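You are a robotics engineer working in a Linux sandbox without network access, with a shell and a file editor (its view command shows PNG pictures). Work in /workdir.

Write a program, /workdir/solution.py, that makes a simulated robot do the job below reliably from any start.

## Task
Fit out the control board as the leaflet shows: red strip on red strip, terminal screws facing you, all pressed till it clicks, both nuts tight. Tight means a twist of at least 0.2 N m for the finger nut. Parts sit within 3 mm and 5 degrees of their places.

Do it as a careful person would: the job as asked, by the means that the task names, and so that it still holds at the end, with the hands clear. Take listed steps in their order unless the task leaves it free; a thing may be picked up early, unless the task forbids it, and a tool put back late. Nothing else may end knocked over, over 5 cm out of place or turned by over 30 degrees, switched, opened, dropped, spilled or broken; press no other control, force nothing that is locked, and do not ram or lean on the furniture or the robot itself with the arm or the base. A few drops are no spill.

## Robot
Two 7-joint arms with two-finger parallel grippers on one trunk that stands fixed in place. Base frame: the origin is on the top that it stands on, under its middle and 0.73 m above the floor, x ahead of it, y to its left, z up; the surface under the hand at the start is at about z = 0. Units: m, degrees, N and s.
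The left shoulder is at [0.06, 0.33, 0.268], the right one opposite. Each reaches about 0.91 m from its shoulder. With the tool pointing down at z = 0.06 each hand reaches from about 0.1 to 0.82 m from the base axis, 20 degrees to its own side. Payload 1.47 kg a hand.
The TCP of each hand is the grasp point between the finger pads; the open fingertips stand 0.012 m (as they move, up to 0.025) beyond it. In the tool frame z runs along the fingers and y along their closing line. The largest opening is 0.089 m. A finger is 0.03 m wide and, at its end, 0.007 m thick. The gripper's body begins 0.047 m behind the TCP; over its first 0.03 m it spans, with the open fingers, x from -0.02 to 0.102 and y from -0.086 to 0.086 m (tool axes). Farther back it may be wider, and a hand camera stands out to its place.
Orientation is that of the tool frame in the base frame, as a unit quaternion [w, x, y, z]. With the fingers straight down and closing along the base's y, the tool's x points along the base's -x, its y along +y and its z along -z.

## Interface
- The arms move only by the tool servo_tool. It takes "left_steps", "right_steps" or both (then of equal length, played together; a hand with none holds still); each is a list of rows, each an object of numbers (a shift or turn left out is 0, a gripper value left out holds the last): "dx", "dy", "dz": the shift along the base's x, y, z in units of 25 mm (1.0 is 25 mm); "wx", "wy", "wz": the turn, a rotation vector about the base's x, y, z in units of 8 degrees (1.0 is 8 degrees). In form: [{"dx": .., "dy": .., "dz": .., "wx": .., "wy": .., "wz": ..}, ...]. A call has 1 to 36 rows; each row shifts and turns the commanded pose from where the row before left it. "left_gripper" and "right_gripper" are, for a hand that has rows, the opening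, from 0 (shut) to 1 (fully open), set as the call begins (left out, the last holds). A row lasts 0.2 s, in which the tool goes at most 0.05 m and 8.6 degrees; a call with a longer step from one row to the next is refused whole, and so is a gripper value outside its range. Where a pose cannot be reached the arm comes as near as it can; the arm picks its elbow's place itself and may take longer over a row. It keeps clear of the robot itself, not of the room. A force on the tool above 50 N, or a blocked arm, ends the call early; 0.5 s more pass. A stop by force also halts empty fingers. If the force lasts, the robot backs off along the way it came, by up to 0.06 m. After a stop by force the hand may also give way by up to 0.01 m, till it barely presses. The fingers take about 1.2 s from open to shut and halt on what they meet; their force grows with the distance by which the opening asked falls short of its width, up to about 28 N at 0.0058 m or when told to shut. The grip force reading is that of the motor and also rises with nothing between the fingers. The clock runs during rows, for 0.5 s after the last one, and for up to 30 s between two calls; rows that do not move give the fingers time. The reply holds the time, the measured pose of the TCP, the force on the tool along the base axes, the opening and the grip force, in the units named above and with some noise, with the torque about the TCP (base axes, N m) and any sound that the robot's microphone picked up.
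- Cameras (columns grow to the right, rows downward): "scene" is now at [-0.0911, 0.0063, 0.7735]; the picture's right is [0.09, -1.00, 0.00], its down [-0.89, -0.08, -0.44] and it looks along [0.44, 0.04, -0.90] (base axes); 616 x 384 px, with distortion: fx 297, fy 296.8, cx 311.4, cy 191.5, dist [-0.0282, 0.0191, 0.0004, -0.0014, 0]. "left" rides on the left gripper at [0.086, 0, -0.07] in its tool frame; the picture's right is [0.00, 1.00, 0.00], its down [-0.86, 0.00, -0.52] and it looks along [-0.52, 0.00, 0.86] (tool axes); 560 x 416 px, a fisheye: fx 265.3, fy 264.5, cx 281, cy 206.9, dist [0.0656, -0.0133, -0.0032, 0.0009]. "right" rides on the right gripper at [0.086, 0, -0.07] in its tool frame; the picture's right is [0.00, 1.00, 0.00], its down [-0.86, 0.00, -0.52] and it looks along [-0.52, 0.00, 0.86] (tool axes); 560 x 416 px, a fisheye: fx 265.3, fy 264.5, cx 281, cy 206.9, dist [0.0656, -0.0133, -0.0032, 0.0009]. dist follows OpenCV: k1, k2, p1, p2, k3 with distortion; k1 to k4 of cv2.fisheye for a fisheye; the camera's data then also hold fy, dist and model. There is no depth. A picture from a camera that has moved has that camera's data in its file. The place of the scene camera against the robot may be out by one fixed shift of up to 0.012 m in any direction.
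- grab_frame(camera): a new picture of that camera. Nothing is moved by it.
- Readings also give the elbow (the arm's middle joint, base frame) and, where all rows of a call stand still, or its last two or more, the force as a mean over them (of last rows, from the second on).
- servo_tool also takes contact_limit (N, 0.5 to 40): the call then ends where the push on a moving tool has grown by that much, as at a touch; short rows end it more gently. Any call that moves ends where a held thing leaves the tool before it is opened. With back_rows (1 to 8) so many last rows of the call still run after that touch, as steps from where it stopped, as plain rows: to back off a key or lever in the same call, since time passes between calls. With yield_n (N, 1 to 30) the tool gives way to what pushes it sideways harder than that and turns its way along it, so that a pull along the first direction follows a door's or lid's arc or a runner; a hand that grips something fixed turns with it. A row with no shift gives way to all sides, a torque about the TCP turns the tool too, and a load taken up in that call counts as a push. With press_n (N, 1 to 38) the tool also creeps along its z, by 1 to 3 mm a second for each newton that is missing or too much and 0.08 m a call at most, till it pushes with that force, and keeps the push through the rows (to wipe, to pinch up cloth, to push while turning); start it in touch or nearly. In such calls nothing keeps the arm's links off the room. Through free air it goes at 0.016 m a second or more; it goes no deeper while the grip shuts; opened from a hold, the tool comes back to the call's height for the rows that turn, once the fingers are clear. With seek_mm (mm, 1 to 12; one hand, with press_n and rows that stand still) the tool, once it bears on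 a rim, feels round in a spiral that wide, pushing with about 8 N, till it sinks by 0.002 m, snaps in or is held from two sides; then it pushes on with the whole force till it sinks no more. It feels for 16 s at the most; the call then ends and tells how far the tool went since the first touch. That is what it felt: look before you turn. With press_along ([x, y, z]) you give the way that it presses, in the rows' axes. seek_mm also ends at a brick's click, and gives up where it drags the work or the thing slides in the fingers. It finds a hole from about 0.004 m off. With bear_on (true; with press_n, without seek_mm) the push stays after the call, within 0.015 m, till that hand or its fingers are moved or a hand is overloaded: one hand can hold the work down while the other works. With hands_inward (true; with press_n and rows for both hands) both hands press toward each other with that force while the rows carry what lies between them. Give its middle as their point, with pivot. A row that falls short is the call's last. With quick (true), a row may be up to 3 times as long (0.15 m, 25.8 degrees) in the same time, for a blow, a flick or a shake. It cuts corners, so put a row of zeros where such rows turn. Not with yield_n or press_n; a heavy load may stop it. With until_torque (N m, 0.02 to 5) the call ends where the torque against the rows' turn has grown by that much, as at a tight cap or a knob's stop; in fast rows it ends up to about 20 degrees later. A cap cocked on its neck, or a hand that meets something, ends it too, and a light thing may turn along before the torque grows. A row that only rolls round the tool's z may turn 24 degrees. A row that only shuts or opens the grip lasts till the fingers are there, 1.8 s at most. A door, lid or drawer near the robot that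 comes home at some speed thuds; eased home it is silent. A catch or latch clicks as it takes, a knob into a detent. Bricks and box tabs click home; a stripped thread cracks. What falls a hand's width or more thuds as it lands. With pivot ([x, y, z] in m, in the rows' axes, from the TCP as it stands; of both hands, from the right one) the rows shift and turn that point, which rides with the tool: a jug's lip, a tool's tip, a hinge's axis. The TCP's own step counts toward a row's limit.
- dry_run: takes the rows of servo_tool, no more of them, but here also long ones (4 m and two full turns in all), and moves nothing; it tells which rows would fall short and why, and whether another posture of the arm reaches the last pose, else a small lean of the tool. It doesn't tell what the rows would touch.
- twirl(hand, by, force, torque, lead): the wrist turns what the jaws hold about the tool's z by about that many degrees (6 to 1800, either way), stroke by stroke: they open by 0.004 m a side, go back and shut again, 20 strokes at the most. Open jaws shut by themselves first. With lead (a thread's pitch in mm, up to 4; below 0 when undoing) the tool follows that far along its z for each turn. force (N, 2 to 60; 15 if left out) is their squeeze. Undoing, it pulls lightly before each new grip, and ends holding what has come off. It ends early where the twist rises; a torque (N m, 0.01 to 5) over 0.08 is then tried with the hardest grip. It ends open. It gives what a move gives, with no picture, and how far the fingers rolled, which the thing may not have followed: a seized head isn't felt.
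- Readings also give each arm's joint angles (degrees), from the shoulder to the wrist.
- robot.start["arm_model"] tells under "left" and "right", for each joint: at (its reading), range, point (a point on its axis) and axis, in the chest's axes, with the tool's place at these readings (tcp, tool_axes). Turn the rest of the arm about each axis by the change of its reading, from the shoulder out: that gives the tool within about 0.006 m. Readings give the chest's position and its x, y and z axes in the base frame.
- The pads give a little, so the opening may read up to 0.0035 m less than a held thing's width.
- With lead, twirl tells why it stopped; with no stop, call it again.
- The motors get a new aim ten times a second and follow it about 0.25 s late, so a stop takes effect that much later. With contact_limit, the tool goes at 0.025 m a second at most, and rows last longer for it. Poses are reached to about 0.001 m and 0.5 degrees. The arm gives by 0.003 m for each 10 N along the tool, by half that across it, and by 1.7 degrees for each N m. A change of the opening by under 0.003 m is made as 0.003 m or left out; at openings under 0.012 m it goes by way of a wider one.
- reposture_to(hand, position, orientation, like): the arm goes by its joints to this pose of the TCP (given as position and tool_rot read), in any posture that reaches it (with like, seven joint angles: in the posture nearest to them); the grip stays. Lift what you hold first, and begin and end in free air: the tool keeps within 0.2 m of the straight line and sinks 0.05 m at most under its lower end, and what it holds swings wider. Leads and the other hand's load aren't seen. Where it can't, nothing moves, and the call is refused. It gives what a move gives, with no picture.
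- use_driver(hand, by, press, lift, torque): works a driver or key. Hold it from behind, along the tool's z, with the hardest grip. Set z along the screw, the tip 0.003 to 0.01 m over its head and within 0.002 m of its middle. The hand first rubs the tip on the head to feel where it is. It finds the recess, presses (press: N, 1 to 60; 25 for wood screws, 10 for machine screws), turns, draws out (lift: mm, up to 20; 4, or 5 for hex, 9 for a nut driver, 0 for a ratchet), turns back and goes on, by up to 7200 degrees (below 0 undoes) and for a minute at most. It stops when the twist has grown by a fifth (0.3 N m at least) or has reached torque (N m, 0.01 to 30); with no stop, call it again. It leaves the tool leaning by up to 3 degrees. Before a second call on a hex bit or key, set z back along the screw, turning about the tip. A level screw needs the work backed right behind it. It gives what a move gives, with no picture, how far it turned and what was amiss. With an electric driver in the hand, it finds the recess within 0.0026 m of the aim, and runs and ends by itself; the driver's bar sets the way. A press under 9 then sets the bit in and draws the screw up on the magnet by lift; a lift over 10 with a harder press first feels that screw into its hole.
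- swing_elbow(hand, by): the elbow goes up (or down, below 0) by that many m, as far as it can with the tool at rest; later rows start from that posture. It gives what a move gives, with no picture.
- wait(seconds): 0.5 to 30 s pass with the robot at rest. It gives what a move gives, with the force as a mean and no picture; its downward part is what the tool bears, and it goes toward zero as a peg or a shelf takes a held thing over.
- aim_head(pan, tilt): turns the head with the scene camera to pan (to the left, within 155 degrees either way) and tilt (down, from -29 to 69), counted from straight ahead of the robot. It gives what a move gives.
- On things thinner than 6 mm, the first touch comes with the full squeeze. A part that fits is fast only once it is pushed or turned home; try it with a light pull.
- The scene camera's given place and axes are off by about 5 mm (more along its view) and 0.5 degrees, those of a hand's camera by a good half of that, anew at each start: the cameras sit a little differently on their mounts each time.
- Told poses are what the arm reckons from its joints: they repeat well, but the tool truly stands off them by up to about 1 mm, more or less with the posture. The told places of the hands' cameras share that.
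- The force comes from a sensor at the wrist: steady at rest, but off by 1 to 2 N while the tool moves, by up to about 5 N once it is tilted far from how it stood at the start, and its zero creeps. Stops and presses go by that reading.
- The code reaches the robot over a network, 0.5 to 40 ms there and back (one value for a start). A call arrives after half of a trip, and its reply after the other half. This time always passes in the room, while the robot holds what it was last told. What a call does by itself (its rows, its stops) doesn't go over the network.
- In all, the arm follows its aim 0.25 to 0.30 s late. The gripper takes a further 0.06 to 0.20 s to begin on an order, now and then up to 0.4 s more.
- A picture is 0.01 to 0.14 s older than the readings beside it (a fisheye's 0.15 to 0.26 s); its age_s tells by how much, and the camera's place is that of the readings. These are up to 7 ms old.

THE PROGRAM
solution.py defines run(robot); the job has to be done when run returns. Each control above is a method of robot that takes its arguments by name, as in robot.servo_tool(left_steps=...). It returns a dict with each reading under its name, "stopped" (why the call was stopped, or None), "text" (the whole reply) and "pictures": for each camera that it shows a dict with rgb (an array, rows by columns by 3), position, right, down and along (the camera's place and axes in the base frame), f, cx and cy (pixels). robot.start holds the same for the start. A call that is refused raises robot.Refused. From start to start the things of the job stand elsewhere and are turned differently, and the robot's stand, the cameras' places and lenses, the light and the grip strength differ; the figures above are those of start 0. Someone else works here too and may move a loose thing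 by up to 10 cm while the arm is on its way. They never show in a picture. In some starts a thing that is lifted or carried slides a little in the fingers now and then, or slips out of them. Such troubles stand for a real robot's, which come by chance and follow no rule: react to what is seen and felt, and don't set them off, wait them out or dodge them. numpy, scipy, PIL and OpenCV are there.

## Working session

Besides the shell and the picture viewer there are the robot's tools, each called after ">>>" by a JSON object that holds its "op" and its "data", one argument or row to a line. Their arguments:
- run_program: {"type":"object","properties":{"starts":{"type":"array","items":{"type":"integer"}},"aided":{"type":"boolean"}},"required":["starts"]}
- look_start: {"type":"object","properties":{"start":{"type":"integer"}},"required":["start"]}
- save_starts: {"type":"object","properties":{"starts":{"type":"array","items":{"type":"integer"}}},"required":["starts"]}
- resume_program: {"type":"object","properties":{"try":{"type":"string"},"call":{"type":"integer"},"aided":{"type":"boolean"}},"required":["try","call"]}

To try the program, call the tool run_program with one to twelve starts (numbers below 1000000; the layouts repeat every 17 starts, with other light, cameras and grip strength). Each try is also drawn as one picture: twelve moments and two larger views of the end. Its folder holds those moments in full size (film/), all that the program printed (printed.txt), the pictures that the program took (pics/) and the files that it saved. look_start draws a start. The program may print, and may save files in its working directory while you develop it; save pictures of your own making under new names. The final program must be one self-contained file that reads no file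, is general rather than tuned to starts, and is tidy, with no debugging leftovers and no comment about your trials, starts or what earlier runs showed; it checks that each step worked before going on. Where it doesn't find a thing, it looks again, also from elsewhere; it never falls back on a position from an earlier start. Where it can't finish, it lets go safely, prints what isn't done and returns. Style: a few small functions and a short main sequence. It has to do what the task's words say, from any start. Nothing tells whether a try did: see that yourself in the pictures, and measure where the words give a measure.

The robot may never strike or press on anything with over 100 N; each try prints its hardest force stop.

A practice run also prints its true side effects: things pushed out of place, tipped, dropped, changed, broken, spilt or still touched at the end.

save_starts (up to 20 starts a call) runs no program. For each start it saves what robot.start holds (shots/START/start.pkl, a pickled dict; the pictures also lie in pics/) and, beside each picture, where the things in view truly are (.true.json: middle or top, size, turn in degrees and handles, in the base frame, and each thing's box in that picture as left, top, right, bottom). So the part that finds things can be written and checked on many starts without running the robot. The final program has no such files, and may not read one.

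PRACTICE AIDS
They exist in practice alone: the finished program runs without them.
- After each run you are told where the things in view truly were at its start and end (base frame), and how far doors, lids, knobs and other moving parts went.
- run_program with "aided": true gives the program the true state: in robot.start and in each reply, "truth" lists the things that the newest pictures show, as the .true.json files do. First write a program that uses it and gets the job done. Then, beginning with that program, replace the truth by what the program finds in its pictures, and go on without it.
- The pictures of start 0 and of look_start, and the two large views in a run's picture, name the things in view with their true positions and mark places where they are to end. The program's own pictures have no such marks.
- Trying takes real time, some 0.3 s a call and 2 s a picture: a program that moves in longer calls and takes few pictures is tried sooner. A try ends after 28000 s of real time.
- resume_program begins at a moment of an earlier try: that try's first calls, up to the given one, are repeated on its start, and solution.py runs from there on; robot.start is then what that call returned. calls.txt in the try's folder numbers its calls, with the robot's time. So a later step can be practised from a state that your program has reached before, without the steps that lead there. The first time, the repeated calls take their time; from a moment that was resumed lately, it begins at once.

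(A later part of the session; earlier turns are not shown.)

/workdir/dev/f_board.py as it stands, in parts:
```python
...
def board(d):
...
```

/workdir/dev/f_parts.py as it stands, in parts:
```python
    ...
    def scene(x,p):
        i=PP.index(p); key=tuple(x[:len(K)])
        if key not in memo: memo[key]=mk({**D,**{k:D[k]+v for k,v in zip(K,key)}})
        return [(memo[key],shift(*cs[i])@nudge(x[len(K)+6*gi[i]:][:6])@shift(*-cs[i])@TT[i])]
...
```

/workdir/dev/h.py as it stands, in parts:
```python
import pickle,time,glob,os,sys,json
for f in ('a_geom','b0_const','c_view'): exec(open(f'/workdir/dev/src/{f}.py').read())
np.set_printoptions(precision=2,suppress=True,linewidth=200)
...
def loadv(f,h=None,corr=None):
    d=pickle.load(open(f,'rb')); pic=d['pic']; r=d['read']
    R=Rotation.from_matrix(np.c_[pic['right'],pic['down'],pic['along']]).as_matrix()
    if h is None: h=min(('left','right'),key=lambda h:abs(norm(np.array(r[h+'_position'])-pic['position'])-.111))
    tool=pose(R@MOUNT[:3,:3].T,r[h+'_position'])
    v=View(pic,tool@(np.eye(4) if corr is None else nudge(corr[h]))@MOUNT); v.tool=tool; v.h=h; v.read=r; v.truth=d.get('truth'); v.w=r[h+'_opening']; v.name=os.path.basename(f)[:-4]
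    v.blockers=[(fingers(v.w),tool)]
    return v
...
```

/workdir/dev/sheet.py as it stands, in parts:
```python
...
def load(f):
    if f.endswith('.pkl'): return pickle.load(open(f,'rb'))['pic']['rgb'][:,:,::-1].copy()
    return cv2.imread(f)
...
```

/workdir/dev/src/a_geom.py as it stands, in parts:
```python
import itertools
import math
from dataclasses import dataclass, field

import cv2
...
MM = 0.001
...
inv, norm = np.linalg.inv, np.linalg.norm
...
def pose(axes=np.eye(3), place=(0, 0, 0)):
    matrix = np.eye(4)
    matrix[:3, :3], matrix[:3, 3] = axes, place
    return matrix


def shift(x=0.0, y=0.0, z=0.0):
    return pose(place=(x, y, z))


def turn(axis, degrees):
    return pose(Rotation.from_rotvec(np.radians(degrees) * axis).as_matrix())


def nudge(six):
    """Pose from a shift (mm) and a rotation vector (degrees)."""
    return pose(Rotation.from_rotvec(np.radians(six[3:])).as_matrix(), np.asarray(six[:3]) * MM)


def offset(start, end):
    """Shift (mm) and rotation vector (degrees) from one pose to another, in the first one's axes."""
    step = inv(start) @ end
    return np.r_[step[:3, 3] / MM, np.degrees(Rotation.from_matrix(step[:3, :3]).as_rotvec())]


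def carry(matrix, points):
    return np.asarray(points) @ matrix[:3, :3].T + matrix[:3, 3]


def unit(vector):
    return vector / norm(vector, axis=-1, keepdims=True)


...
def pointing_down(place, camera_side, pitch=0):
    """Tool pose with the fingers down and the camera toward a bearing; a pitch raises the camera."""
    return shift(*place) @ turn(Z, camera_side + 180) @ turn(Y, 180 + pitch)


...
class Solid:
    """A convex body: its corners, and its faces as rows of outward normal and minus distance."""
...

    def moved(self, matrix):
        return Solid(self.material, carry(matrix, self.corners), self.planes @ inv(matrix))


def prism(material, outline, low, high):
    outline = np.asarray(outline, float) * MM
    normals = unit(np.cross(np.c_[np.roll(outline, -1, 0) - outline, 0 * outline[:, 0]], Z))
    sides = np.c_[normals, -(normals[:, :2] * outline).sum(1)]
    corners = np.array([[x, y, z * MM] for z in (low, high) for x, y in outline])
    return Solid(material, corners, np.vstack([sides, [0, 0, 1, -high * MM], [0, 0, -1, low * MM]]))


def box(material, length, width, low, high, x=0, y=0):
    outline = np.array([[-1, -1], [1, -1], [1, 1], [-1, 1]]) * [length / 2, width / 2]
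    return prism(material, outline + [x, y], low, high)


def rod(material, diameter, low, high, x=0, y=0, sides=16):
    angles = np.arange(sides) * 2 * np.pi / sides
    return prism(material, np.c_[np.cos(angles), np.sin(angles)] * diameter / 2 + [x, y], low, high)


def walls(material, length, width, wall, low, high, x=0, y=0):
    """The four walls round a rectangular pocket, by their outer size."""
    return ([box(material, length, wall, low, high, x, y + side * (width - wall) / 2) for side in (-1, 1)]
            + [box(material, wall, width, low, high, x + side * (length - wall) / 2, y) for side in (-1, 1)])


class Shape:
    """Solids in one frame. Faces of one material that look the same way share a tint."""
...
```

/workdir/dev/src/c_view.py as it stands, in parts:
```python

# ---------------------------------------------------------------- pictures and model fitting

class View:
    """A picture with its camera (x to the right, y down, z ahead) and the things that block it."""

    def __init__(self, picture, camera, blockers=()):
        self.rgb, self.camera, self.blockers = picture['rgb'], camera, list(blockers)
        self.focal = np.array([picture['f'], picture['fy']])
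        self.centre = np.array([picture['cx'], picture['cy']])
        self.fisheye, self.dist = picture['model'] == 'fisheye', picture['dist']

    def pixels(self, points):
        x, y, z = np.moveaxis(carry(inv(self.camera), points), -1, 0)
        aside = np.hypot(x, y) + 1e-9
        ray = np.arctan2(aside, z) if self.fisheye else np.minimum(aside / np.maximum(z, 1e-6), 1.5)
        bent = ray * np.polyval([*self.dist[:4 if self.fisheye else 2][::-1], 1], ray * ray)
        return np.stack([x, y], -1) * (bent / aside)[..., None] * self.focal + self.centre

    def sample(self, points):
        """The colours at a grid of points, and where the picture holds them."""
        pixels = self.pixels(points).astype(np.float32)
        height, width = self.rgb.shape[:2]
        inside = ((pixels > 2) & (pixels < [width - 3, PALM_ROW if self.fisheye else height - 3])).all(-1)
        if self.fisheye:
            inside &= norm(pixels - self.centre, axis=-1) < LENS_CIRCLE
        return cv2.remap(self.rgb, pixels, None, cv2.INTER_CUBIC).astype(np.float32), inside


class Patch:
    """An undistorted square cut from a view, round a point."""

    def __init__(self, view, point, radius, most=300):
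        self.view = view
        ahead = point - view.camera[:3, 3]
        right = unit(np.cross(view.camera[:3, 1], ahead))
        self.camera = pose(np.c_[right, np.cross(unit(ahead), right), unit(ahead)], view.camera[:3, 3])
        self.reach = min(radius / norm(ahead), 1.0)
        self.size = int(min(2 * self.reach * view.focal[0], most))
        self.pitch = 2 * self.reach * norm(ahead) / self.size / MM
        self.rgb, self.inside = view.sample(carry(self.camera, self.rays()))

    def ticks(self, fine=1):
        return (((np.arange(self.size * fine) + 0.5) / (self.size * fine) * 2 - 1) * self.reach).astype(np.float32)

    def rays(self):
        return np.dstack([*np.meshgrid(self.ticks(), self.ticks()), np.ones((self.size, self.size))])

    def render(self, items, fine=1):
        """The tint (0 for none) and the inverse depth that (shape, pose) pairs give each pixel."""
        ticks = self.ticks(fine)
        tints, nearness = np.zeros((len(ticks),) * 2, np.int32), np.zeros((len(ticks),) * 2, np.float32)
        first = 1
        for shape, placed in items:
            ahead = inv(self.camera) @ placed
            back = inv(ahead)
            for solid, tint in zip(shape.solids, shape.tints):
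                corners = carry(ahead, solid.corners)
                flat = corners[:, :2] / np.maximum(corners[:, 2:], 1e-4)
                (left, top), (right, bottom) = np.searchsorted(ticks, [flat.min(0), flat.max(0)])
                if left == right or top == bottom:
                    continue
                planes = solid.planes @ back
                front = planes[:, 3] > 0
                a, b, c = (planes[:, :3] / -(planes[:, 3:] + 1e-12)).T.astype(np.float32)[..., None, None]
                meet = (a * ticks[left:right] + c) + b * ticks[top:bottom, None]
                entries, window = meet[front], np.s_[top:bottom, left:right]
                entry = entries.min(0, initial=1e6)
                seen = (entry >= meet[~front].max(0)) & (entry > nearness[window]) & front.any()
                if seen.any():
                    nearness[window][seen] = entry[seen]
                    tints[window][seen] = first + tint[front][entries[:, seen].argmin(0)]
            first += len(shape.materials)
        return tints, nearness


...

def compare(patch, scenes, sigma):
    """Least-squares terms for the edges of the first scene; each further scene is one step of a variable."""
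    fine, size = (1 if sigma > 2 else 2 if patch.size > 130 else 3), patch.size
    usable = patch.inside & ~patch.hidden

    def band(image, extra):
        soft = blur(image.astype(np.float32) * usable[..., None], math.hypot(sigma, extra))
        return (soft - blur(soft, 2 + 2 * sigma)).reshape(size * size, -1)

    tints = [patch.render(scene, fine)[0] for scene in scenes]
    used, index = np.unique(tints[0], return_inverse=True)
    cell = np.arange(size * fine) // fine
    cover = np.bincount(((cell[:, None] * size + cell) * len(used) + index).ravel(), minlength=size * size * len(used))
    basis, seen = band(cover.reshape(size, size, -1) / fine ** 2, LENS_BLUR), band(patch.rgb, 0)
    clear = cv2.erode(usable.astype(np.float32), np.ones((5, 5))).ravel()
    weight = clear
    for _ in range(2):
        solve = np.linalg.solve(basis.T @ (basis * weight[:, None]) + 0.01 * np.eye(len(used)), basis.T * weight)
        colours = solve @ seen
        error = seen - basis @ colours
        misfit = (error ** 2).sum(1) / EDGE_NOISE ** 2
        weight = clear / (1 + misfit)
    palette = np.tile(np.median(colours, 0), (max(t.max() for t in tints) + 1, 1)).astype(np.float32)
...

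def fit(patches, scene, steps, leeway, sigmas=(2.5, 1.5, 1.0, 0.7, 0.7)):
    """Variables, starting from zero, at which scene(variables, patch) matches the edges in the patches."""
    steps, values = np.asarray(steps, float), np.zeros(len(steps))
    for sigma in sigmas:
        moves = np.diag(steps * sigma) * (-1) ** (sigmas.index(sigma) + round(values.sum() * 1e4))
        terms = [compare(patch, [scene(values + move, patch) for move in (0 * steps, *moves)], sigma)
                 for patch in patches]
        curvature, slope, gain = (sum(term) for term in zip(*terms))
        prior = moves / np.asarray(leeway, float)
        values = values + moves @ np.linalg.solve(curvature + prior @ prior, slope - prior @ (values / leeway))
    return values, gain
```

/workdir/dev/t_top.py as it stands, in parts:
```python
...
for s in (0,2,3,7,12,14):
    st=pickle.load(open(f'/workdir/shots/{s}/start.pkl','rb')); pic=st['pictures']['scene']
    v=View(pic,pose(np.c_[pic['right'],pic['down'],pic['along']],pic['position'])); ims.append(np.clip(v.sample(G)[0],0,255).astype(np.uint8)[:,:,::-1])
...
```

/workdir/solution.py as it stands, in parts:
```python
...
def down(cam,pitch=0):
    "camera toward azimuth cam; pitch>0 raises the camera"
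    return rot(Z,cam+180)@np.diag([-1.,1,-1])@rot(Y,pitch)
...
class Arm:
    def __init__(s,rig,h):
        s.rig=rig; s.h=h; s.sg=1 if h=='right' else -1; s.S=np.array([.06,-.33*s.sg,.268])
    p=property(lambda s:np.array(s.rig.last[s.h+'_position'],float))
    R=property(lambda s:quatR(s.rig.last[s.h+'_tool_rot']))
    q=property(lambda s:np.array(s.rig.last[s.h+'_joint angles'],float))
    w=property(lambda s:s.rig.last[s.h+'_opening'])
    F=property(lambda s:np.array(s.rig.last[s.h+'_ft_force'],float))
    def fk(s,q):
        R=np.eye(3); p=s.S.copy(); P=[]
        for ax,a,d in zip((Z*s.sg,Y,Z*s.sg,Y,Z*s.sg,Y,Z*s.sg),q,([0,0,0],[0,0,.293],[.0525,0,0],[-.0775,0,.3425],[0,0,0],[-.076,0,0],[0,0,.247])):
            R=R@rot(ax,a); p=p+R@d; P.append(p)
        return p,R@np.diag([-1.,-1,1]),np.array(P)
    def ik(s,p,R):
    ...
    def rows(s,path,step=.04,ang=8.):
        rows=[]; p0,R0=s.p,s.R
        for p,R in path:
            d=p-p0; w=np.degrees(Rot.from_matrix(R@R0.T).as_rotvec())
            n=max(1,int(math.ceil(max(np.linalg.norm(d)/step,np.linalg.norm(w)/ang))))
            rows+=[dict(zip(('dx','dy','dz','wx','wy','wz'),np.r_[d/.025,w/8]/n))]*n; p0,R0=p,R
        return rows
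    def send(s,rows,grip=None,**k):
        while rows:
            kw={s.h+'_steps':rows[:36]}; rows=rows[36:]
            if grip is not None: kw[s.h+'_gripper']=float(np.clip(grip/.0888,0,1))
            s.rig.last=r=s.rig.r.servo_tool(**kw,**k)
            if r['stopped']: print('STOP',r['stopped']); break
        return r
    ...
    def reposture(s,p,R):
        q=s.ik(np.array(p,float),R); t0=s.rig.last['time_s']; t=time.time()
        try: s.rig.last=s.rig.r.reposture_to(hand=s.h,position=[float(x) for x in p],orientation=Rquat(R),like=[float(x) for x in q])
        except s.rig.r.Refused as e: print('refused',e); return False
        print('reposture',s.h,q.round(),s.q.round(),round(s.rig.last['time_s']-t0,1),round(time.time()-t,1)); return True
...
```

View /workdir/v/a.png

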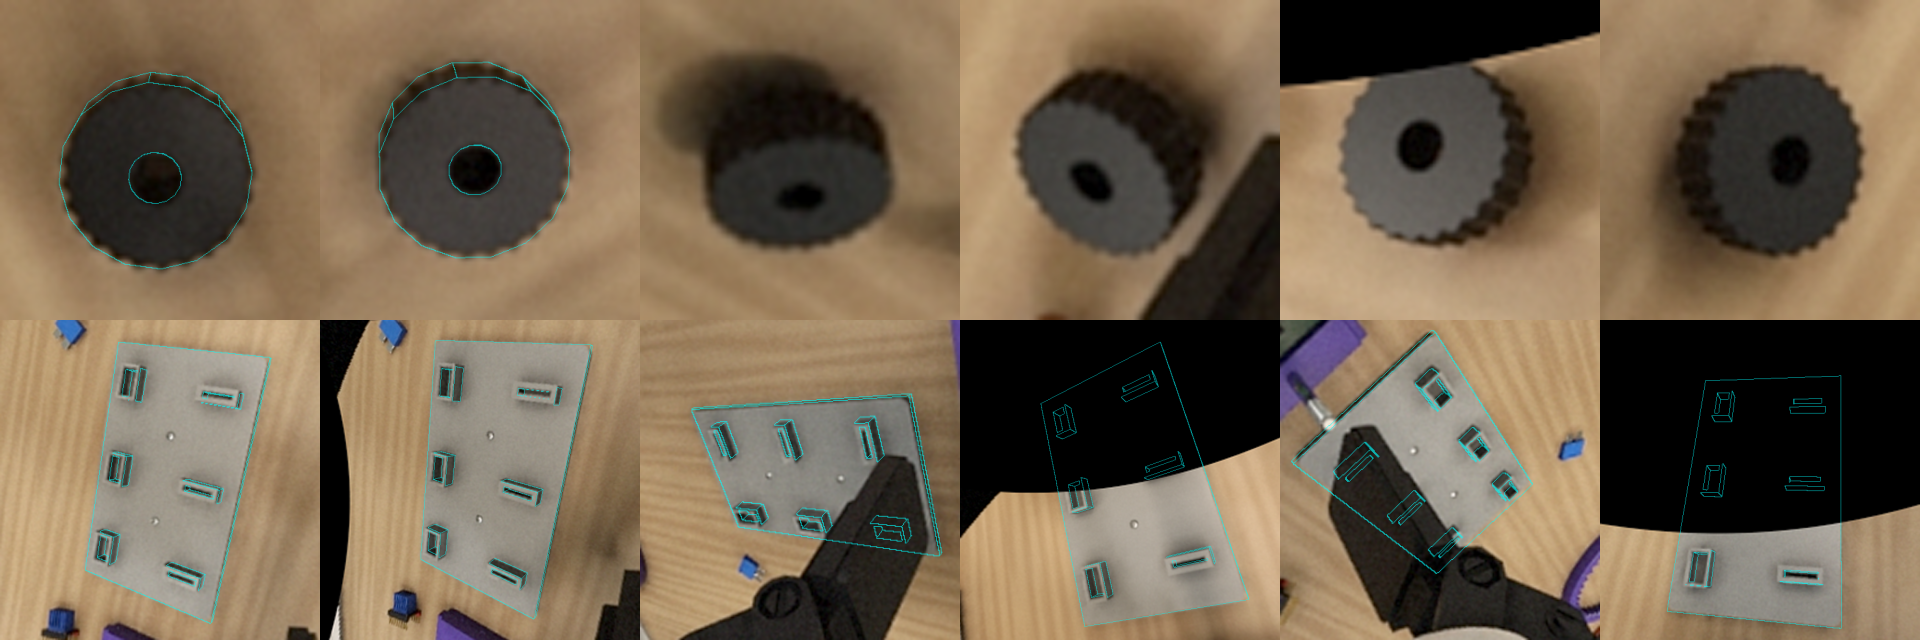

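```bash
cd /workdir/dev; mkdir -p old; cp src/*.py old/; rm src/b0_const.py; sed -i 's#/workdir/dev/src/#/workdir/dev/old/#' h.py
python - <<'EOF'
s=open('src/a_geom.py').read()
s=s.replace("    return pose(Rotation.from_rotvec(np.radians(degrees) * axis).as_matrix())","    return pose(cv2.Rodrigues(math.radians(degrees) * axis)[0])")
s=s.replace("    return pose(Rotation.from_rotvec(np.radians(six[3:])).as_matrix(), np.asarray(six[:3]) * MM)","    return pose(cv2.Rodrigues(np.radians(six[3:]).astype(float))[0], np.asarray(six[:3]) * MM)")
s=s.replace('''
    def moved(self, matrix):
        return Solid(self.material, carry(matrix, self.corners), self.planes @ inv(matrix))
''','''
    def moved(self, matrix):
        return Solid(self.material, carry(matrix, self.corners), self.planes @ inv(matrix))

    def points(self, spacing):
        """A grid of points over the faces of the solid's bounding box."""
        axes = [np.linspace(low, high, 2 + int((high - low) / spacing))
                for low, high in zip(self.corners.min(0), self.corners.max(0))]
        grid = np.stack(np.meshgrid(*axes), -1).reshape(-1, 3)
        return grid[((grid == grid.min(0)) | (grid == grid.max(0))).any(1)]
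''')
s=s.replace("import itertools\nimport math\nfrom dataclasses import dataclass, field\n","import functools\nimport itertools\nimport math\nfrom dataclasses import dataclass\n")
s=s.replace('''def unit(vector):''','''def about(point, motion):
    """The same motion, with its turn made round a point."""
    return shift(*point) @ motion @ shift(*-np.asarray(point))


def unit(vector):''')
open('src/a_geom.py','w').write(s)
EOF
cat > src/b_models.py <<'EOF'


# ---------------------------------------------------------------- the kit
# A part's frame lies in the middle of its foot, with the axes that it has when fitted. The board's
# frame lies under its middle, x away from the robot and y to the left.

PCB_TOP, SOCKET_TOP, RAIL_TOP, STUD_TOP = 11.6, 19.6, 15.6, 55
DRIVER_SOCKETS = [(34, y) for y in (70, 42, 14, -14, -42, -70)]
RADIO_SOCKET = (-6, -42)
FUSE_SOCKETS = [(-36, y) for y in (72, 46, 20)]
TERMINAL_SOCKETS = [(-40, y) for y in (-14, -42, -70)]
STUDS = [(34, 96), (34, -96)]


def board_shape():
    def header(x, y, row):
        return (walls('red', 21.8, 4.4, 1.25, PCB_TOP, SOCKET_TOP, x, y + row)
                + walls('black', 21.8, 4.4, 1.25, PCB_TOP, SOCKET_TOP, x, y - row)
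                + [box('black', 21.8, 2 * row - 4.4, PCB_TOP, SOCKET_TOP, x, y)])

    solids = [box('purple', 138, 211.5, 0, 8), box('pcb', 127, 178, 8, PCB_TOP),
              box('metal', 12, 14, PCB_TOP, 17.1, -2.2, 79), *header(*RADIO_SOCKET, 8.89)]
    for side, stud in zip((1, -1), STUDS):
        solids += [box('purple', 132, 17, 8, RAIL_TOP, 0, side * 97.5), box('purple', 2.5, 178, 8, 13.7, side * 64.7),
                   rod('metal', 5.4, RAIL_TOP, STUD_TOP - 1, *stud, sides=8)]
    for (x, y), label in zip(DRIVER_SOCKETS, ['blue'] * 4 + ['gold'] * 2):
        solids += [*header(x, y, 6.35), rod('white', 6.7, 17.5, 17.8, 53.9, y, sides=8),
                   box(label, 6.5, 16, PCB_TOP, PCB_TOP + 0.1, 17.3, y)]
    for (x, y), label in zip(FUSE_SOCKETS, ('red', 'blue', 'yellow')):
        solids += [*walls('black', 21, 7.6, 2.2, PCB_TOP, 20.1, x, y),
                   box(label, 8.6, 18.2, PCB_TOP, PCB_TOP + 0.1, -53.9, y)]
    for x, y in TERMINAL_SOCKETS:
        solids += walls('green', 11, 18, 1.6, PCB_TOP, SOCKET_TOP, x, y)
    return Shape(solids)


def tray_shape():
    """The grey plate with empty pockets that lies beside the board."""
    return Shape([box('grey', 89, 145, 0, 4)] + [wall for y in (-50, 0, 50) for wall in (
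        walls('grey', 21, 7.6, 2.2, 4, 12, -25, y) + walls('grey', 11, 18, 1.6, 4, 12, 28, y))])


def module_solids(row, material):
    solids = [box(material, 20.2, 2 * row - 2.4, 8.2, 10.3)]
    for side, strip in ((1, 'red'), (-1, 'black')):
        solids += [box(strip, 20.2, 2.4, 6.1, 10.3, 0, side * row)]
        solids += [box('pin', 0.7, 0.7, 0, 10.6, 2.54 * x, side * row) for x in np.arange(-3.5, 4)]
    return solids


def driver_shape(colour):
    fins = [box(colour, 1.25, 10.1, 12.4, 23, 2.57 * x) for x in np.arange(-2.5, 3)]
    return Shape(module_solids(6.35, 'black') + [box(colour, 14.1, 10.1, 10.3, 12.4)] + fins)


def radio_shape():
    return Shape(module_solids(8.89, 'blue') + [box('metal', 13.3, 12.9, 10.3, 13.6, 2.2)])


def fuse_shape(colour):
    return Shape([box(colour, 18.3, 4, 6.5, 17), box(colour, 19, 5.1, 17, 18.9)]
                 + [box('metal', 5, 0.7, 0, 6.5, x) for x in (-4.6, 4.6)])


def terminal_shape():
    screws = [rod('screw', 4.6, 0, 6.3, -15.3, y, sides=8).moved(turn(Y, 90) @ turn(X, 180)) for y in (-3.9, 3.9)]
    holes = [box('black', 4.4, 4.4, 20.6, 20.7, -0.4, y) for y in (-3.9, 3.9)]
    return Shape([box('green', 12.3, 15, 7.9, 20.6), box('green', 6.7, 14.1, 0, 7.9)] + screws + holes)


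def ring_shape(colour, diameter, height):
    return Shape([rod(colour, diameter, 0, height), rod('hole', 6.9, -0.05, height + 0.05)])


def bridge_shape():
    corner = np.array([[22, 100.7], [20.4, 104.4], [16.7, 106]])
    outline = np.vstack([corner, corner[::-1] * [-1, 1], -corner, corner[::-1] * [1, -1]])
    return Shape([prism('grey', outline, 0, 3.8)] + [rod('hole', 7.3, 3.8, 3.9, 0, y) for _, y in STUDS]
                 + [solid for y in (-41, 0, 41)
                    for solid in (box('black', 40.2, 40.2, 3.8, 13.1, 0, y), rod('white', 12.3, 13.1, 13.5, 0, y))])


@dataclass(eq=False)
class Kind:
    name: str
    shape: Shape
    colour: str      # the material by which it is spotted
    rests: list      # the turns from upright in which it lies still, the commonest first
    twins: list      # the turns that leave it as it was
    held_at: float   # height of the fingertips over its foot while it is fitted, mm
    across: tuple    # the axes along which the fingers may close then

    def resting(self, rest, yaw=0):
        """Its pose when it lies on z = 0 with its middle over the origin."""
        turned = turn(Z, yaw) @ rest
        return shift(*-carry(turned, self.shape.middle)[:2], -carry(turned, self.shape.corners)[:, 2].min()) @ turned


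UPRIGHT, OVERTURNED, HALF_TURN = pose(), turn(X, 180), turn(Z, 180)
ROUND = [turn(Z, angle) for angle in range(0, 360, 30)]
BOARD, TRAY = board_shape(), tray_shape()
BLUE_DRIVER, GOLD_DRIVER = (
    Kind(f'{colour} driver', driver_shape(colour), colour,
         [turn(X, 102), turn(X, -102), UPRIGHT, OVERTURNED, turn(Y, 103), turn(Y, -103)], [UPRIGHT], 13, (Y,))
    for colour in ('blue', 'gold'))
RADIO = Kind('radio module', radio_shape(), 'blue',
             [UPRIGHT, OVERTURNED, turn(X, 80), turn(X, -80), turn(Y, 80), turn(Y, -80)], [UPRIGHT], 6.8, (X, Y))
FUSES = [Kind(f'{amps} A fuse', fuse_shape(colour), colour, [turn(X, 88), turn(Y, 88)], [UPRIGHT, HALF_TURN], 13, (Y,))
         for amps, colour in ((10, 'red'), (15, 'blue'), (20, 'yellow'))]
TERMINAL = Kind('terminal block', terminal_shape(), 'green',
                [turn(Y, -90), turn(Y, 90), turn(X, 90), turn(X, -90), UPRIGHT, OVERTURNED], [UPRIGHT], 14, (X, Y))
PILLAR = Kind('pillar', ring_shape('orange', 14, 26), 'orange', [UPRIGHT, turn(X, 90)], ROUND, 14, (X,))
BRIDGE = Kind('fan bridge', bridge_shape(), 'grey', [UPRIGHT], [UPRIGHT, HALF_TURN], 1, (X,))
NUT = Kind('finger nut', ring_shape('black', 25.7, 12.5), 'black', [UPRIGHT, turn(X, 90)], ROUND, 4, (X,))
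KINDS = [BLUE_DRIVER, GOLD_DRIVER, RADIO, *FUSES, TERMINAL, PILLAR, BRIDGE, NUT]


# ---------------------------------------------------------------- the gripper (tool frame)

FULL_OPENING = 0.0888
CAMERA_MOUNT = shift(0.086, 0, -0.07) @ turn(Y, -31.15) @ turn(Z, 90)
PALM = [box('white', 50, 130, -70, -47), box('white', 76, 130, -140, -70), box('black', 65, 50, -110, -47, 72),
        box('black', 40, 50, -130, -72, -50), box('white', 90, 90, -300, -140)]


def fingertip(opening):
    """How far the fingertips stand beyond the TCP; they swing forward as they shut."""
    return math.sqrt(0.055 ** 2 - (opening / 2 - 0.00894) ** 2) - 0.03004


@functools.lru_cache(maxsize=None)
def finger_shape(opening):
    end, gap = fingertip(opening) / MM, opening / MM / 2
    return Shape([box('black', width, outer - inner, end - back, end - front, 0, side * (gap + (inner + outer) / 2))
                  for side in (-1, 1) for width, inner, outer, front, back in (
                      (30, 0, 6.6, 0, 36), (15, 2, 12.6, 11, 42), (24, 4, 21, 37, 60), (22, 15, 45, 48, 65))])


@functools.lru_cache(maxsize=None)
def finger_points(opening):
    return np.vstack([solid.points(2.5 * MM) for solid in finger_shape(opening).solids])


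PALM_POINTS = np.vstack([solid.points(15 * MM) for solid in PALM])
EOF
python - <<'EOF'
s=open('/workdir/dev/src/c_view.py').read()
head='''

# ---------------------------------------------------------------- colours

WOOD = np.array([190.0, 150.0, 105.0])
PALETTE = {  # how the materials look once a picture is balanced on the table's wood
    'wood': [WOOD * shade for shade in (0.3, 0.45, 0.7, 1, 1.25)] + [(205, 178, 148)],
    'blue': [(12, 20, 55), (25, 50, 115), (45, 90, 180), (85, 125, 205)],
    'gold': [(65, 35, 6), (125, 75, 12), (200, 135, 25)],
    'yellow': [(90, 70, 5), (160, 130, 10), (230, 190, 25), (235, 205, 90)],
    'orange': [(90, 35, 8), (160, 68, 15), (225, 112, 28), (235, 140, 70)],
    'red': [(55, 10, 8), (120, 20, 18), (205, 35, 32), (225, 85, 80)],
    'green': [(12, 45, 15), (30, 95, 40), (60, 155, 78), (105, 185, 120)],
    'pcb': [(15, 45, 25), (32, 85, 50), (95, 125, 100), (190, 195, 185)],
    'purple': [(45, 28, 75), (100, 68, 160), (150, 125, 200)],
    'black': [(8, 7, 6), (22, 20, 18), (45, 43, 42), (85, 82, 82)],
    'hole': [(8, 6, 5), (35, 18, 10), (85, 62, 40)],
    'pin': [(45, 35, 15), (125, 100, 45), (225, 195, 105)],
    'grey': [(95, 92, 86), (140, 138, 132), (185, 182, 176)],
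    'white': [(160, 155, 148), (215, 210, 203), (250, 248, 242)],
    'metal': [(55, 53, 48), (105, 103, 98), (170, 166, 160), (240, 236, 230)],
    'screw': [(55, 53, 48), (105, 98, 80), (170, 160, 140), (240, 236, 230)],
}


@functools.lru_cache(maxsize=None)
def colour_table(material):
    """For every colour, in steps of four, how unlike the material it is (0 to 1)."""
    def features(rgb):
        level = rgb.max(-1) + 25
        return np.stack([(rgb[:, 0] - rgb[:, 1]) / level / 0.065, (rgb[:, 1] - rgb[:, 2]) / level / 0.085,
                         np.log(level) / 0.3], -1)

    colours = features(np.indices((64, 64, 64)).reshape(3, -1).T * 4.0 + 2)
    apart = np.min([((colours - shade) ** 2).sum(1) for shade in features(np.array(PALETTE[material], float))], 0)
    return (apart / (apart + 6)).reshape(64, 64, 64).astype(np.float32)


def balance(rgb):
    """Channel gains that give the wood in a picture its usual colour."""
    pixels = rgb[::3, ::3].reshape(-1, 3).astype(float) + 1
    tone = np.log(pixels[:, :2] / pixels[:, 1:])
    usual = np.log(WOOD[:2] / WOOD[1:])
    for spread in (0.2, 0.12, 0.08):
        wooden = (norm(tone - usual, axis=1) < spread) & (pixels[:, 0] > 70)
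        if wooden.sum() < 200:
            return np.ones(3)
        usual = np.median(tone[wooden], 0)
    return WOOD / np.median(pixels[wooden], 0)


# ---------------------------------------------------------------- pictures and model fitting

PALM_ROW, LENS_CIRCLE, LENS_BLUR, EDGE_NOISE = 358, 290, 0.75, 12.0
'''
s=s.replace("\n\n# ---------------------------------------------------------------- pictures and model fitting\n",head,1)
s=s.replace('''    """A picture with its camera (x to the right, y down, z ahead) and the things that block it."""

    def __init__(self, picture, camera, blockers=()):
        self.rgb, self.camera, self.blockers = picture['rgb'], camera, list(blockers)
''','''    """A picture with its camera (x to the right, y down, z ahead) and the hand that carries it."""

    def __init__(self, picture, camera, tool=None, opening=0.0):
        self.rgb = (picture['rgb'] * balance(picture['rgb'])).astype(np.float32)
        self.camera, self.tool = camera, tool
        self.fingers = [] if tool is None else [(finger_shape(round(opening, 4)), tool)]
''')
s=s.replace("cv2.INTER_CUBIC).astype(np.float32), inside","cv2.INTER_CUBIC), inside")
a=s.index("class Patch:"); b=s.index("    def render(")
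s=s[:a]+'''class Patch:
    """An undistorted square cut from a view round a point, seen square on to an axis or to the line of sight."""

    def __init__(self, view, point, radius, axis=None, pitch=0.0, hiding=None):
        self.view, self.point = view, np.asarray(point, float)
        sight = self.point - view.camera[:3, 3]
        ahead = unit(sight) if axis is None else axis * np.sign(axis @ sight)
        right = unit(np.cross(np.cross(ahead, view.camera[:3, 0]), ahead))
        self.camera = pose(np.c_[right, np.cross(ahead, right), ahead], view.camera[:3, 3])
        self.size = int(2 * radius / max(pitch, norm(sight) / view.focal[0]))
        self.pitch = 2 * radius / self.size
        self.rgb, self.usable = view.sample(self.points())
        hidden = self.render(view.fingers if hiding is None else hiding)[0] > 0
        self.usable &= ~grow(hidden, 2 if hiding is None else 0)

    def ticks(self, fine=1):
        """The slopes of the rays through the columns and through the rows."""
        steps = ((np.arange(self.size * fine) + 0.5) / fine - self.size / 2) * self.pitch
        x, y, z = carry(inv(self.camera), self.point)
        return np.float32((x + steps) / z), np.float32((y + steps) / z)

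    def points(self):
        rays = np.dstack([*np.meshgrid(*self.ticks()), np.ones((self.size, self.size))])
        return carry(self.camera, rays * carry(inv(self.camera), self.point)[2])

    @functools.lru_cache(maxsize=64)
    def unlike(self, material):
        return colour_table(material)[tuple(np.clip(self.rgb / 4, 0, 63).astype(int).transpose(2, 0, 1))]

    def materials(self, items, fine=1):
        """For each material that (shape, pose) pairs would show, the share of each pixel that it covers."""
        names = np.array(['wood'] + [name for shape, _ in items for name in shape.materials])
        tints = self.render(items, fine)[0]
        return {name: cv2.resize(np.float32(names == name)[tints], (self.size,) * 2, interpolation=cv2.INTER_AREA)
                for name in set(names)}

'''+s[b:]
s=s.replace('''        ticks = self.ticks(fine)
        tints, nearness = np.zeros((len(ticks),) * 2, np.int32), np.zeros((len(ticks),) * 2, np.float32)
''','''        columns, rows = self.ticks(fine)
        tints, nearness = np.zeros((len(rows),) * 2, np.int32), np.zeros((len(rows),) * 2, np.float32)
''').replace('''                (left, top), (right, bottom) = np.searchsorted(ticks, [flat.min(0), flat.max(0)])
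''','''                (x0, y0), (x1, y1) = flat.min(0), flat.max(0)
                (left, right), (top, bottom) = columns.searchsorted((x0, x1)), rows.searchsorted((y0, y1))
''').replace("(a * ticks[left:right] + c) + b * ticks[top:bottom, None]","(a * columns[left:right] + c) + b * rows[top:bottom, None]")
s=s.replace("    usable = patch.inside & ~patch.hidden\n","").replace("* usable[..., None]","* patch.usable[..., None]").replace("cv2.erode(usable.astype(np.float32), np.ones((5, 5))).ravel()","np.float32(~grow(~patch.usable, 2)).ravel()")
s=s.replace('''def compare(patch''','''def grow(mask, pixels):
    return cv2.dilate(mask.astype(np.uint8), np.ones((2 * pixels + 1,) * 2, np.uint8)) > 0


def compare(patch''')
a=s.index("def fit(")
s=s[:a]+'''def fit(patches, scene, steps, leeway, sigmas=(2.5, 1.5, 1.0, 0.7, 0.7)):
    """Variables, starting from zero, at which scene(variables, view) matches the edges in the patches."""
    steps, values = np.asarray(steps, float), np.zeros(len(steps))
    for number, sigma in enumerate(sigmas):
        moves = np.diag(steps * sigma * (-1) ** number)
        terms = [compare(patch, [scene(values + move, patch.view) for move in (0 * steps, *moves)], sigma)
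                 for patch in patches]
        curvature, slope, gain = (sum(term) for term in zip(*terms))
        prior = moves / leeway
        values = values + 1.3 * moves @ np.linalg.solve(curvature + prior @ prior, slope - prior @ (values / leeway))
    return values, gain


def refine(patches, items, pivot, leeway, sigmas=(2.5, 1.5, 1.0, 0.7, 0.7), fixed=()):
    """The motion that brings (shape, pose) pairs onto their edges; leeway (mm, degrees) is in the pivot's frame."""
    free = np.flatnonzero(leeway)
    step = min(patch.pitch for patch in patches) / MM * 0.7
    steps = np.repeat([step, math.degrees(step * MM / min(items[0][0].radius, patches[0].size * step * MM))], 3)

    def motion(values):
        return pivot @ nudge(np.bincount(free, values, 6)) @ inv(pivot)

    values, gain = fit(patches, lambda values, view: [(shape, motion(values) @ at) for shape, at in items] + list(fixed),
                       steps[free], np.array(leeway, float)[free], sigmas)
    return motion(values), gain


def search(patch, shape, poses, background=(), slide=1.0):
    """Slides each pose over the patch by colour. Gives (match, score, pose), the best score first: the score is
    the area (mm2) that the shape explains better than the background, the match the share that looks right."""
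    behind = patch.materials(background)
    plain = np.min([patch.unlike(name) + ~grow(cover > 0, 2) * (0.2 if name == 'wood' else 1)
                    for name, cover in behind.items()], 0)
    room = patch.size // 4
    foreign = np.maximum(plain - np.min([patch.unlike(name) for name in set(shape.materials)], 0), 0)
    merits = {name: (plain - patch.unlike(name)) * patch.usable for name in set(shape.materials)}
    merits = {name: np.pad(merit, room) for name, merit in {**merits, 'wood': -foreign * patch.usable}.items()}
    found = []
    for placed in poses:
        covers = patch.materials([(shape, placed)], 2)
        body = covers['wood'] < 1
        if not body.any():
            continue
        covers['wood'] = np.float32(grow(body, 2 + round(3 * MM / patch.pitch)) & ~grow(body, 1))
        left, top, width, height = cv2.boundingRect(np.uint8(covers['wood'] + body))
        covers = {name: cover[top:top + height, left:left + width] for name, cover in covers.items() if cover.any()}
        scores = sum(cv2.matchTemplate(merits[name], cover, cv2.TM_CCORR) for name, cover in covers.items())
        moves = (np.indices(scores.shape)[::-1].transpose(1, 2, 0) - [left + room, top + room]) * patch.pitch
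        row, column = np.unravel_index(np.argmax(scores - 1e9 * (norm(moves, axis=-1) > slide + MM)), scores.shape)
        window = np.s_[row:row + height, column:column + width]
        seen = {name: cover * np.pad(patch.usable, room)[window] for name, cover in covers.items() if name != 'wood'}
        wrong = sum((cover * np.pad(patch.unlike(name), room)[window]).sum() for name, cover in seen.items())
        match = 1 - wrong / max(sum(cover.sum() for cover in seen.values()), 1e-3)
        found.append((match, scores[row, column] * (patch.pitch / MM) ** 2,
                      shift(*patch.camera[:3, :2] @ moves[row, column]) @ placed))
    return sorted(found, key=lambda entry: -entry[1])
'''
open('/workdir/dev/src/c_view.py','w').write(s)
EOF
cat > src/d_arm.py <<'EOF'


# ---------------------------------------------------------------- what stands on the table

class Trouble(Exception):
    """A step didn't work out; the message says how."""


class Terrain:
    """A height map of the fixed things, and a map of where loose things lie, in cells of 1 mm."""
    CORNER, CELLS = np.array([-0.15, -0.85]), (1000, 1700)
    LOOSE_HEIGHT = 0.028

    def __init__(self):
        self.heights = np.zeros(self.CELLS, np.float32)
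        self.loose = np.zeros(self.CELLS, bool)
        self.add(Shape([rod('grey', 104, 0, 125), box('black', 130, 60, 0, 125), box('black', 130, 56, 0, 800, -45)]
                       + [rod('white', diameter, 0, height, 60, y) for y in (-330, 330)
                          for diameter, height in ((130, 14), (100, 360))]), pose())

    def cells(self, points):
        return tuple(np.clip(np.rint((points[..., axis] - self.CORNER[axis]) / MM).astype(int), 0, size - 1)
                     for axis, size in enumerate(self.CELLS))

    def add(self, shape, placed):
        layer = np.zeros_like(self.heights)
        for corners in sorted((carry(placed, solid.corners) for solid in shape.solids), key=lambda c: c[:, 2].max()):
            outline = cv2.convexHull(np.int32(self.cells(corners)[::-1]).T.copy())
            cv2.fillConvexPoly(layer, outline, float(corners[:, 2].max()))
        self.raise_to(layer)

    def raise_to(self, layer):
        self.heights = np.maximum(self.heights, layer)
        self.wide = cv2.dilate(self.heights, cv2.getStructuringElement(cv2.MORPH_ELLIPSE, (19, 19)))

    def clearance(self, points, wide=False):
        """The least height of the points over the fixed things, or over anything within 9 mm of them."""
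        return (points[:, 2] - (self.wide if wide else self.heights)[self.cells(points)]).min()

    def crowding(self, points):
        """How many of the points may be inside loose things."""
        return np.count_nonzero(self.loose[self.cells(points)] & (points[:, 2] < self.LOOSE_HEIGHT))


# ---------------------------------------------------------------- the arms

LINKS = [(0, 0, 0), (0, 0, 0.293), (0.0525, 0, 0), (-0.0775, 0, 0.3425), (0, 0, 0), (-0.076, 0, 0), (0, 0, 0.247)]
EASY_LOW, EASY_HIGH = np.array([-130, -75, -1, 50, -95, 15, -150]), np.array([130, 85, 1, 172, 95, 135, 150])


class Link:
    """The robot's controls, with the latest readings."""

    def __init__(self, robot):
        self.robot, self.readings = robot, robot.start

    def call(self, control, **arguments):
        try:
            self.readings = getattr(self.robot, control)(**arguments)
        except self.robot.Refused as refusal:
            raise Trouble(f'{control} was refused: {refusal}') from refusal
        return self.readings

    def picture(self, camera):
        picture = self.robot.grab_frame(camera=camera)['pictures'][camera]
        axes = Rotation.from_matrix(np.c_[picture['right'], picture['down'], picture['along']]).as_matrix()
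        return picture, pose(axes, picture['position'])


class Arm:
    def __init__(self, link, side, terrain):
        self.link, self.side, self.terrain = link, side, terrain
        self.sign = 1 if side == 'right' else -1
        self.shoulder = np.array([0.06, -0.33 * self.sign, 0.268])
        self.home = pointing_down((0.27, -0.58 * self.sign, 0.33), -50 * self.sign)
        self.eye = CAMERA_MOUNT
        self.other = None
        self.load = None  # the kind of part in the fingers and its pose in the tool frame

    def reading(self, name):
        return np.array(self.link.readings[f'{self.side}_{name}'], float)

    @property
    def tool(self):
        return pose(Rotation.from_quat(np.roll(self.reading('tool_rot'), -1)).as_matrix(), self.reading('position'))

    @property
    def opening(self):
        return float(self.reading('opening'))

    def look(self):
        picture, camera = self.link.picture(self.side)
        tool = pose((camera @ inv(CAMERA_MOUNT))[:3, :3], self.reading('position'))
        return View(picture, tool @ self.eye, tool, self.opening)

    # --- kinematics

    def chain(self, joints):
        """The tool's pose and the places of the joints."""
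        frame, places = shift(*self.shoulder), []
        for number, (angle, link) in enumerate(zip(joints, LINKS)):
            frame = frame @ turn(Y if number % 2 else Z * self.sign, angle) @ shift(*link)
            places.append(frame[:3, 3])
        return frame @ HALF_TURN, places

    def posture(self, tool):
        """The elbow-up joint angles for a tool pose, or None where they would be awkward."""
        along = tool[:3, 2]
        wrist = tool[:3, 3] - 0.247 * along - self.shoulder
        upper, lower = math.hypot(0.293, 0.0525), math.hypot(0.3425, 0.0775)
        forearm = unit(wrist)
        for _ in range(30):
            aside = unit(forearm - along * (forearm @ along))
            target = wrist - 0.076 * aside
            span = min(max(norm(target), 0.1), upper + lower - 0.005)
            swing = math.atan2(target[1], target[0])
            lift = (math.acos(target[2] / norm(target)) - math.atan2(0.0525, 0.293)
                    - math.acos((upper ** 2 + span ** 2 - lower ** 2) / (2 * upper * span)))
            bend = (math.pi + math.atan2(0.0525, 0.293) + math.atan2(0.0775, 0.3425)
                    - math.acos((upper ** 2 + lower ** 2 - span ** 2) / (2 * upper * lower)))
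            before, slope = forearm, lift + bend
            forearm = np.array([math.sin(slope) * math.cos(swing), math.sin(slope) * math.sin(swing), math.cos(slope)])
            if norm(forearm - before) < 1e-3:
                break
        hinge, wrist_hinge = np.array([-math.sin(swing), math.cos(swing), 0]), np.cross(forearm, along)
        roll = math.atan2(np.cross(hinge, wrist_hinge) @ forearm, hinge @ wrist_hinge)
        spin = math.atan2(np.cross(aside, tool[:3, 0]) @ along, aside @ tool[:3, 0])
        joints = np.degrees([swing * self.sign, lift, 0, bend, roll * self.sign,
                             math.acos(np.clip(forearm @ along, -1, 1)), spin * self.sign])
        reached = norm(forearm - before) < 1e-3 and span == norm(target)
        return joints if reached and (joints >= EASY_LOW).all() and (joints <= EASY_HIGH).all() else None

    def strain(self, tool, opening=0.02):
        """How awkward it is to hold the palm and the links at a pose; infinite where that can't be done."""
        joints = self.posture(tool)
        if joints is None or self.terrain.clearance(self.bulk(joints), wide=True) < 0.004:
            return math.inf
        return (((2 * joints - EASY_LOW - EASY_HIGH) / (EASY_HIGH - EASY_LOW)) ** 4).sum()

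    def balls(self, joints):
        """Balls (x, y, z, radius) that enclose the links and the palm."""
        tool, places = self.chain(joints)
        line = [self.shoulder * [1, 1, 0.3], self.shoulder, places[2], places[3], places[5], carry(tool, -0.12 * Z)]
        links = np.vstack([np.linspace(a, b, 4, endpoint=False) for a, b in zip(line, line[1:])])
        palm = carry(tool, [(0, -0.035, -0.09), (0, 0.035, -0.09), (0.075, 0, -0.08), (0, 0, -0.03)])
        return np.vstack([np.c_[links, np.repeat([0.06, 0.075, 0.065, 0.055, 0.05], 4)],
                          np.c_[palm, [0.05, 0.05, 0.04, 0.035]]])

    def bulk(self, joints):
        """Points on the palm, the wrist and the forearm."""
        balls = self.balls(joints)[10:20]
        shell = unit(np.array([step for step in itertools.product((-1, 0, 1), (-1, 0, 1), (-1, 0)) if any(step)], float))
        return np.vstack([carry(self.chain(joints)[0], PALM_POINTS),
                          (balls[:, None, :3] + balls[:, None, 3:] * shell).reshape(-1, 3)])

    def gap_to(self, joints, other_joints):
        mine, theirs = self.balls(joints), self.other.balls(other_joints)
        return (norm(mine[:, None, :3] - theirs[:, :3], axis=-1) - mine[:, 3:] - theirs[:, 3]).min()

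    def can_pass(self, joints):
        """Whether the arm, with its fingers and load, stays well clear of everything in this posture."""
        tool = self.chain(joints)[0]
        points = carry(tool, finger_points(round(self.opening, 3))[::3])
        if self.load:
            kind, grip = self.load
            points = np.vstack([points, *(carry(tool @ grip, solid.points(8 * MM)) for solid in kind.shape.solids[:2])])
        return (points[:, 2].min() > Terrain.LOOSE_HEIGHT + 0.005 and self.terrain.clearance(points, wide=True) > 0.01
                and self.terrain.clearance(self.bulk(joints), wide=True) > 0.004
                and self.gap_to(joints, self.other.reading('joint angles')) > 0)

    # --- motion

    def servo(self, rows, opening=None, **options):
        if opening is not None:
            options[f'{self.side}_gripper'] = float(np.clip(opening / FULL_OPENING, 0, 1))
        return self.link.call('servo_tool', **{f'{self.side}_steps': rows}, **options)

    def rows_to(self, goal, step=0.03):
        move = goal[:3, 3] - self.tool[:3, 3]
        spin = self.tool[:3, :3] @ offset(self.tool, goal)[3:]
        count = min(math.ceil(max(norm(move) / step, norm(spin) / 7, 1)), 32)
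        return [dict(zip(('dx', 'dy', 'dz', 'wx', 'wy', 'wz'), np.r_[move / 0.025, spin / 8] / count))] * count

    def glide(self, goal, settle=2, step=0.03, **options):
        """A straight move through free air."""
        stopped = self.servo(self.rows_to(goal, step) + [{}] * settle, **options)['stopped']
        error = offset(self.tool, goal)
        if stopped or norm(error[:3]) > 5 or norm(error[3:]) > 4:
            raise Trouble(f'the {self.side} hand fell short: {stopped or "out of reach"}')

    def settle_at(self, goal, within=0.15):
        """A short straight move, repeated until it is exact (mm)."""
        for _ in range(4):
            self.glide(goal)
            error = offset(self.tool, goal)
            if norm(error[:3]) < within and norm(error[3:]) < within:
                break

    def feel_to(self, goal, limit=4.0, step=0.004):
        """A slow straight move that ends at a touch; tells how far (m) it stayed short."""
        self.servo(self.rows_to(goal, step), contact_limit=limit)
        return norm(self.tool[:3, 3] - goal[:3, 3])

    def set_opening(self, opening):
        self.servo([{}], opening)

    def route(self, start, joints, goal):
        """The lowest clear way: straight up, across by the joints, straight down. Gives the two corners."""
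        for rise in (0, 0.015, 0.03, 0.05, 0.08, 0.12, 0.18, 0.25, 0.32):
            level = min(start[2, 3], goal[2, 3]) + rise
            up, over = (shift(z=max(level - end[2, 3], 0)) @ end for end in (start, goal))
            first, last = joints if level <= start[2, 3] else self.posture(up), self.posture(over)
            if first is not None and last is not None and all(
                    map(self.can_pass, np.linspace(first, last, 2 + int(np.abs(last - first).max() / 4)))):
                return up, over
        return None

    def travel(self, goal, settle=2):
        """Goes to a pose in free air, round whatever is in the way."""
        way = self.route(self.tool, self.reading('joint angles'), goal)
        if way is None:
            stop = pointing_down(self.shoulder + (0.27, 0, 0.06), 0)
            if not (self.route(self.tool, self.reading('joint angles'), stop) and self.route(stop, self.posture(stop), goal)):
                raise Trouble(f'the {self.side} hand finds no clear way')
            self.travel(stop, settle=0)
            return self.travel(goal, settle)
        up, over = way
        if up[2, 3] > self.tool[2, 3] + MM:
            self.glide(up, settle=0)
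        joints = self.posture(over)
        if np.abs(joints - self.reading('joint angles')).max() > 12:
            reply = self.link.call('reposture_to', hand=self.side, position=over[:3, 3].tolist(), like=joints.tolist(),
                                   orientation=np.roll(Rotation.from_matrix(over[:3, :3]).as_quat(), 1).tolist())
            if reply['stopped']:
                raise Trouble(f'the {self.side} hand was stopped: {reply["stopped"]}')
        elif over[2, 3] > goal[2, 3] + MM:
            self.glide(over, settle=0)
        if settle or norm(offset(self.tool, goal)) > 3:
            self.glide(goal, settle)

    def park(self):
        if norm(offset(self.tool, self.home)) > 10:
            self.travel(self.home, settle=0)
EOF
cat > mk.sh <<'EOF'
#!/bin/bash
# usage: mk.sh [extra dev files]
cd /workdir/dev; cat src/*.py "$@" > ../solution.py
EOF
chmod +x mk.sh
cat > lib.py <<'EOF'
import pickle,time,glob,os,sys,json
for _f in sorted(glob.glob('/workdir/dev/src/*.py')): exec(compile(open(_f).read(),_f,'exec'))
np.set_printoptions(precision=3,suppress=True,linewidth=200); cv2.setNumThreads(1)
class FakeRobot:
    Refused=Exception
    def __init__(s,start): s.start=start
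def fake(s=0):
    link=Link(FakeRobot(pickle.load(open(f'/workdir/shots/{s}/start.pkl','rb')))); t=Terrain(); L,R=Arm(link,'left',t),Arm(link,'right',t); L.other,R.other=R,L; return L,R
def overlay(P,items,scale=4,edges=True):
    im=np.clip(cv2.resize(P.rgb*(.5+.5*P.usable[...,None]).astype(np.float32),None,fx=scale,fy=scale,interpolation=cv2.INTER_CUBIC),0,255); im=(255*(im/255)**.8).astype(np.uint8)[:,:,::-1].copy()
    if edges and items:
        t=P.render(items,scale)[0]; e=(t!=np.roll(t,1,0))|(t!=np.roll(t,1,1)); im[e]=(im[e]*.35+np.array([255,255,0])*.65)
    return im
def label(im,t,size=None):
    if size: im=cv2.resize(im,(size,size),interpolation=cv2.INTER_AREA if im.shape[0]>size else cv2.INTER_LINEAR)
    for i,l in enumerate(t.split('\n')):
        cv2.putText(im,l,(3,14+15*i),0,.45,(0,0,0),3); cv2.putText(im,l,(3,14+15*i),0,.45,(255,255,255),1)
    return im
def tile(ims,out,cols,size=None):
    size=size or max(i.shape[0] for i in ims); ims=[cv2.resize(i,(size,size),interpolation=cv2.INTER_AREA if i.shape[0]>size else cv2.INTER_LINEAR) for i in ims]
    while len(ims)%cols: ims.append(ims[0]*0)
    cv2.imwrite('/workdir/v/'+out,np.vstack([np.hstack(ims[i:i+cols]) for i in range(0,len(ims),cols)]))
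EOF
cat > t1.py <<'EOF'
exec(open('/workdir/dev/lib.py').read())
L,R=fake()
print(R.posture(R.home),L.posture(L.home),offset(R.chain(R.reading('joint angles'))[0],R.tool),fingertip(.0888),fingertip(.01))
print(terminal_shape().solids[2].corners.mean(0))
# survey coverage
pic=L.link.readings['pictures']['right']
gx,gy=np.meshgrid(np.arange(.75,-.1,-.004),np.arange(.75,-.75,-.004),indexing='ij'); G=np.dstack([gx,gy,0*gx]); tot=np.zeros(gx.shape); ims=[]
for a in (L,R):
  for (x,y,side,pitch) in [(.30,-.10,10,28),(.31,-.40,0,25),(.22,-.09,115,15),(.24,-.52,-110,15),(.33,-.22,-75,10)]:
    T=pointing_down((x,y*a.sign,.25),side*a.sign,pitch); v=View(pic,T@CAMERA_MOUNT,T,.0888)
    P=Patch(v,[T[0,3],T[1,3],0],.45,Z,.004); pts=P.points(); d=pts-v.camera[:3,3]; ok=P.usable&(norm(d,axis=-1)<.48)
    m=np.zeros(gx.shape); i=np.clip(((.75-pts[ok][:,0])/.004).round().astype(int),0,gx.shape[0]-1); j=np.clip(((.75-pts[ok][:,1])/.004).round().astype(int),0,gx.shape[1]-1); m[i,j]=1; m=cv2.morphologyEx(m,cv2.MORPH_CLOSE,np.ones((3,3))); tot+=m
    if a is R: ims.append(m*200); print(a.posture(T),a.strain(T),v.camera[:3,3])
ims.append(tot*50)
for im in ims:
    cv2.rectangle(im,(int((.75-.55)/.004),int((.75-.6)/.004)),(int((.75+.55)/.004),int((.75-0)/.004)),255)
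    for y in (-.33,0,.33): cv2.circle(im,(int((.75-y)/.004),int((.75-.06*(y!=0))/.004)),14,255)
cv2.imwrite('/workdir/v/a.png',np.vstack([np.hstack(ims[:3]),np.hstack(ims[3:])]))
EOF
python t1.py
```

```text
[-49.97  -29.688   0.    127.79   -0.     81.898   0.03 ] [-49.97  -29.688   0.    127.79    0.     81.898   0.03 ] [ 0.263  0.287  0.063 -0.01  -0.038 -0.014] 0.012002697344485395 0.024818694844117462
[-0.003  0.004  0.015]
[ 54.025 -45.544   0.    158.392 -25.547  49.162  57.869] 0.6152692023382701 [ 0.342 -0.093  0.352]
None inf [ 0.358 -0.4    0.35 ]
[ 45.942 -43.622   0.    151.766  15.21   67.126 -74.455] 0.4131715294820858 [ 0.193 -0.031  0.34 ]
[-34.261 -48.962   0.    154.12  -15.32   71.692  80.14 ] 0.5436947346890566 [ 0.218 -0.581  0.34 ]
[ 29.58  -34.912   0.    144.374 -10.104  73.328 107.773] 0.42084707605585486 [ 0.349 -0.29   0.334][ WARN:0@0.375] global loadsave.cpp:1063 imwrite_ Unsupported depth image for selected encoder is fallbacked to CV_8U.
```

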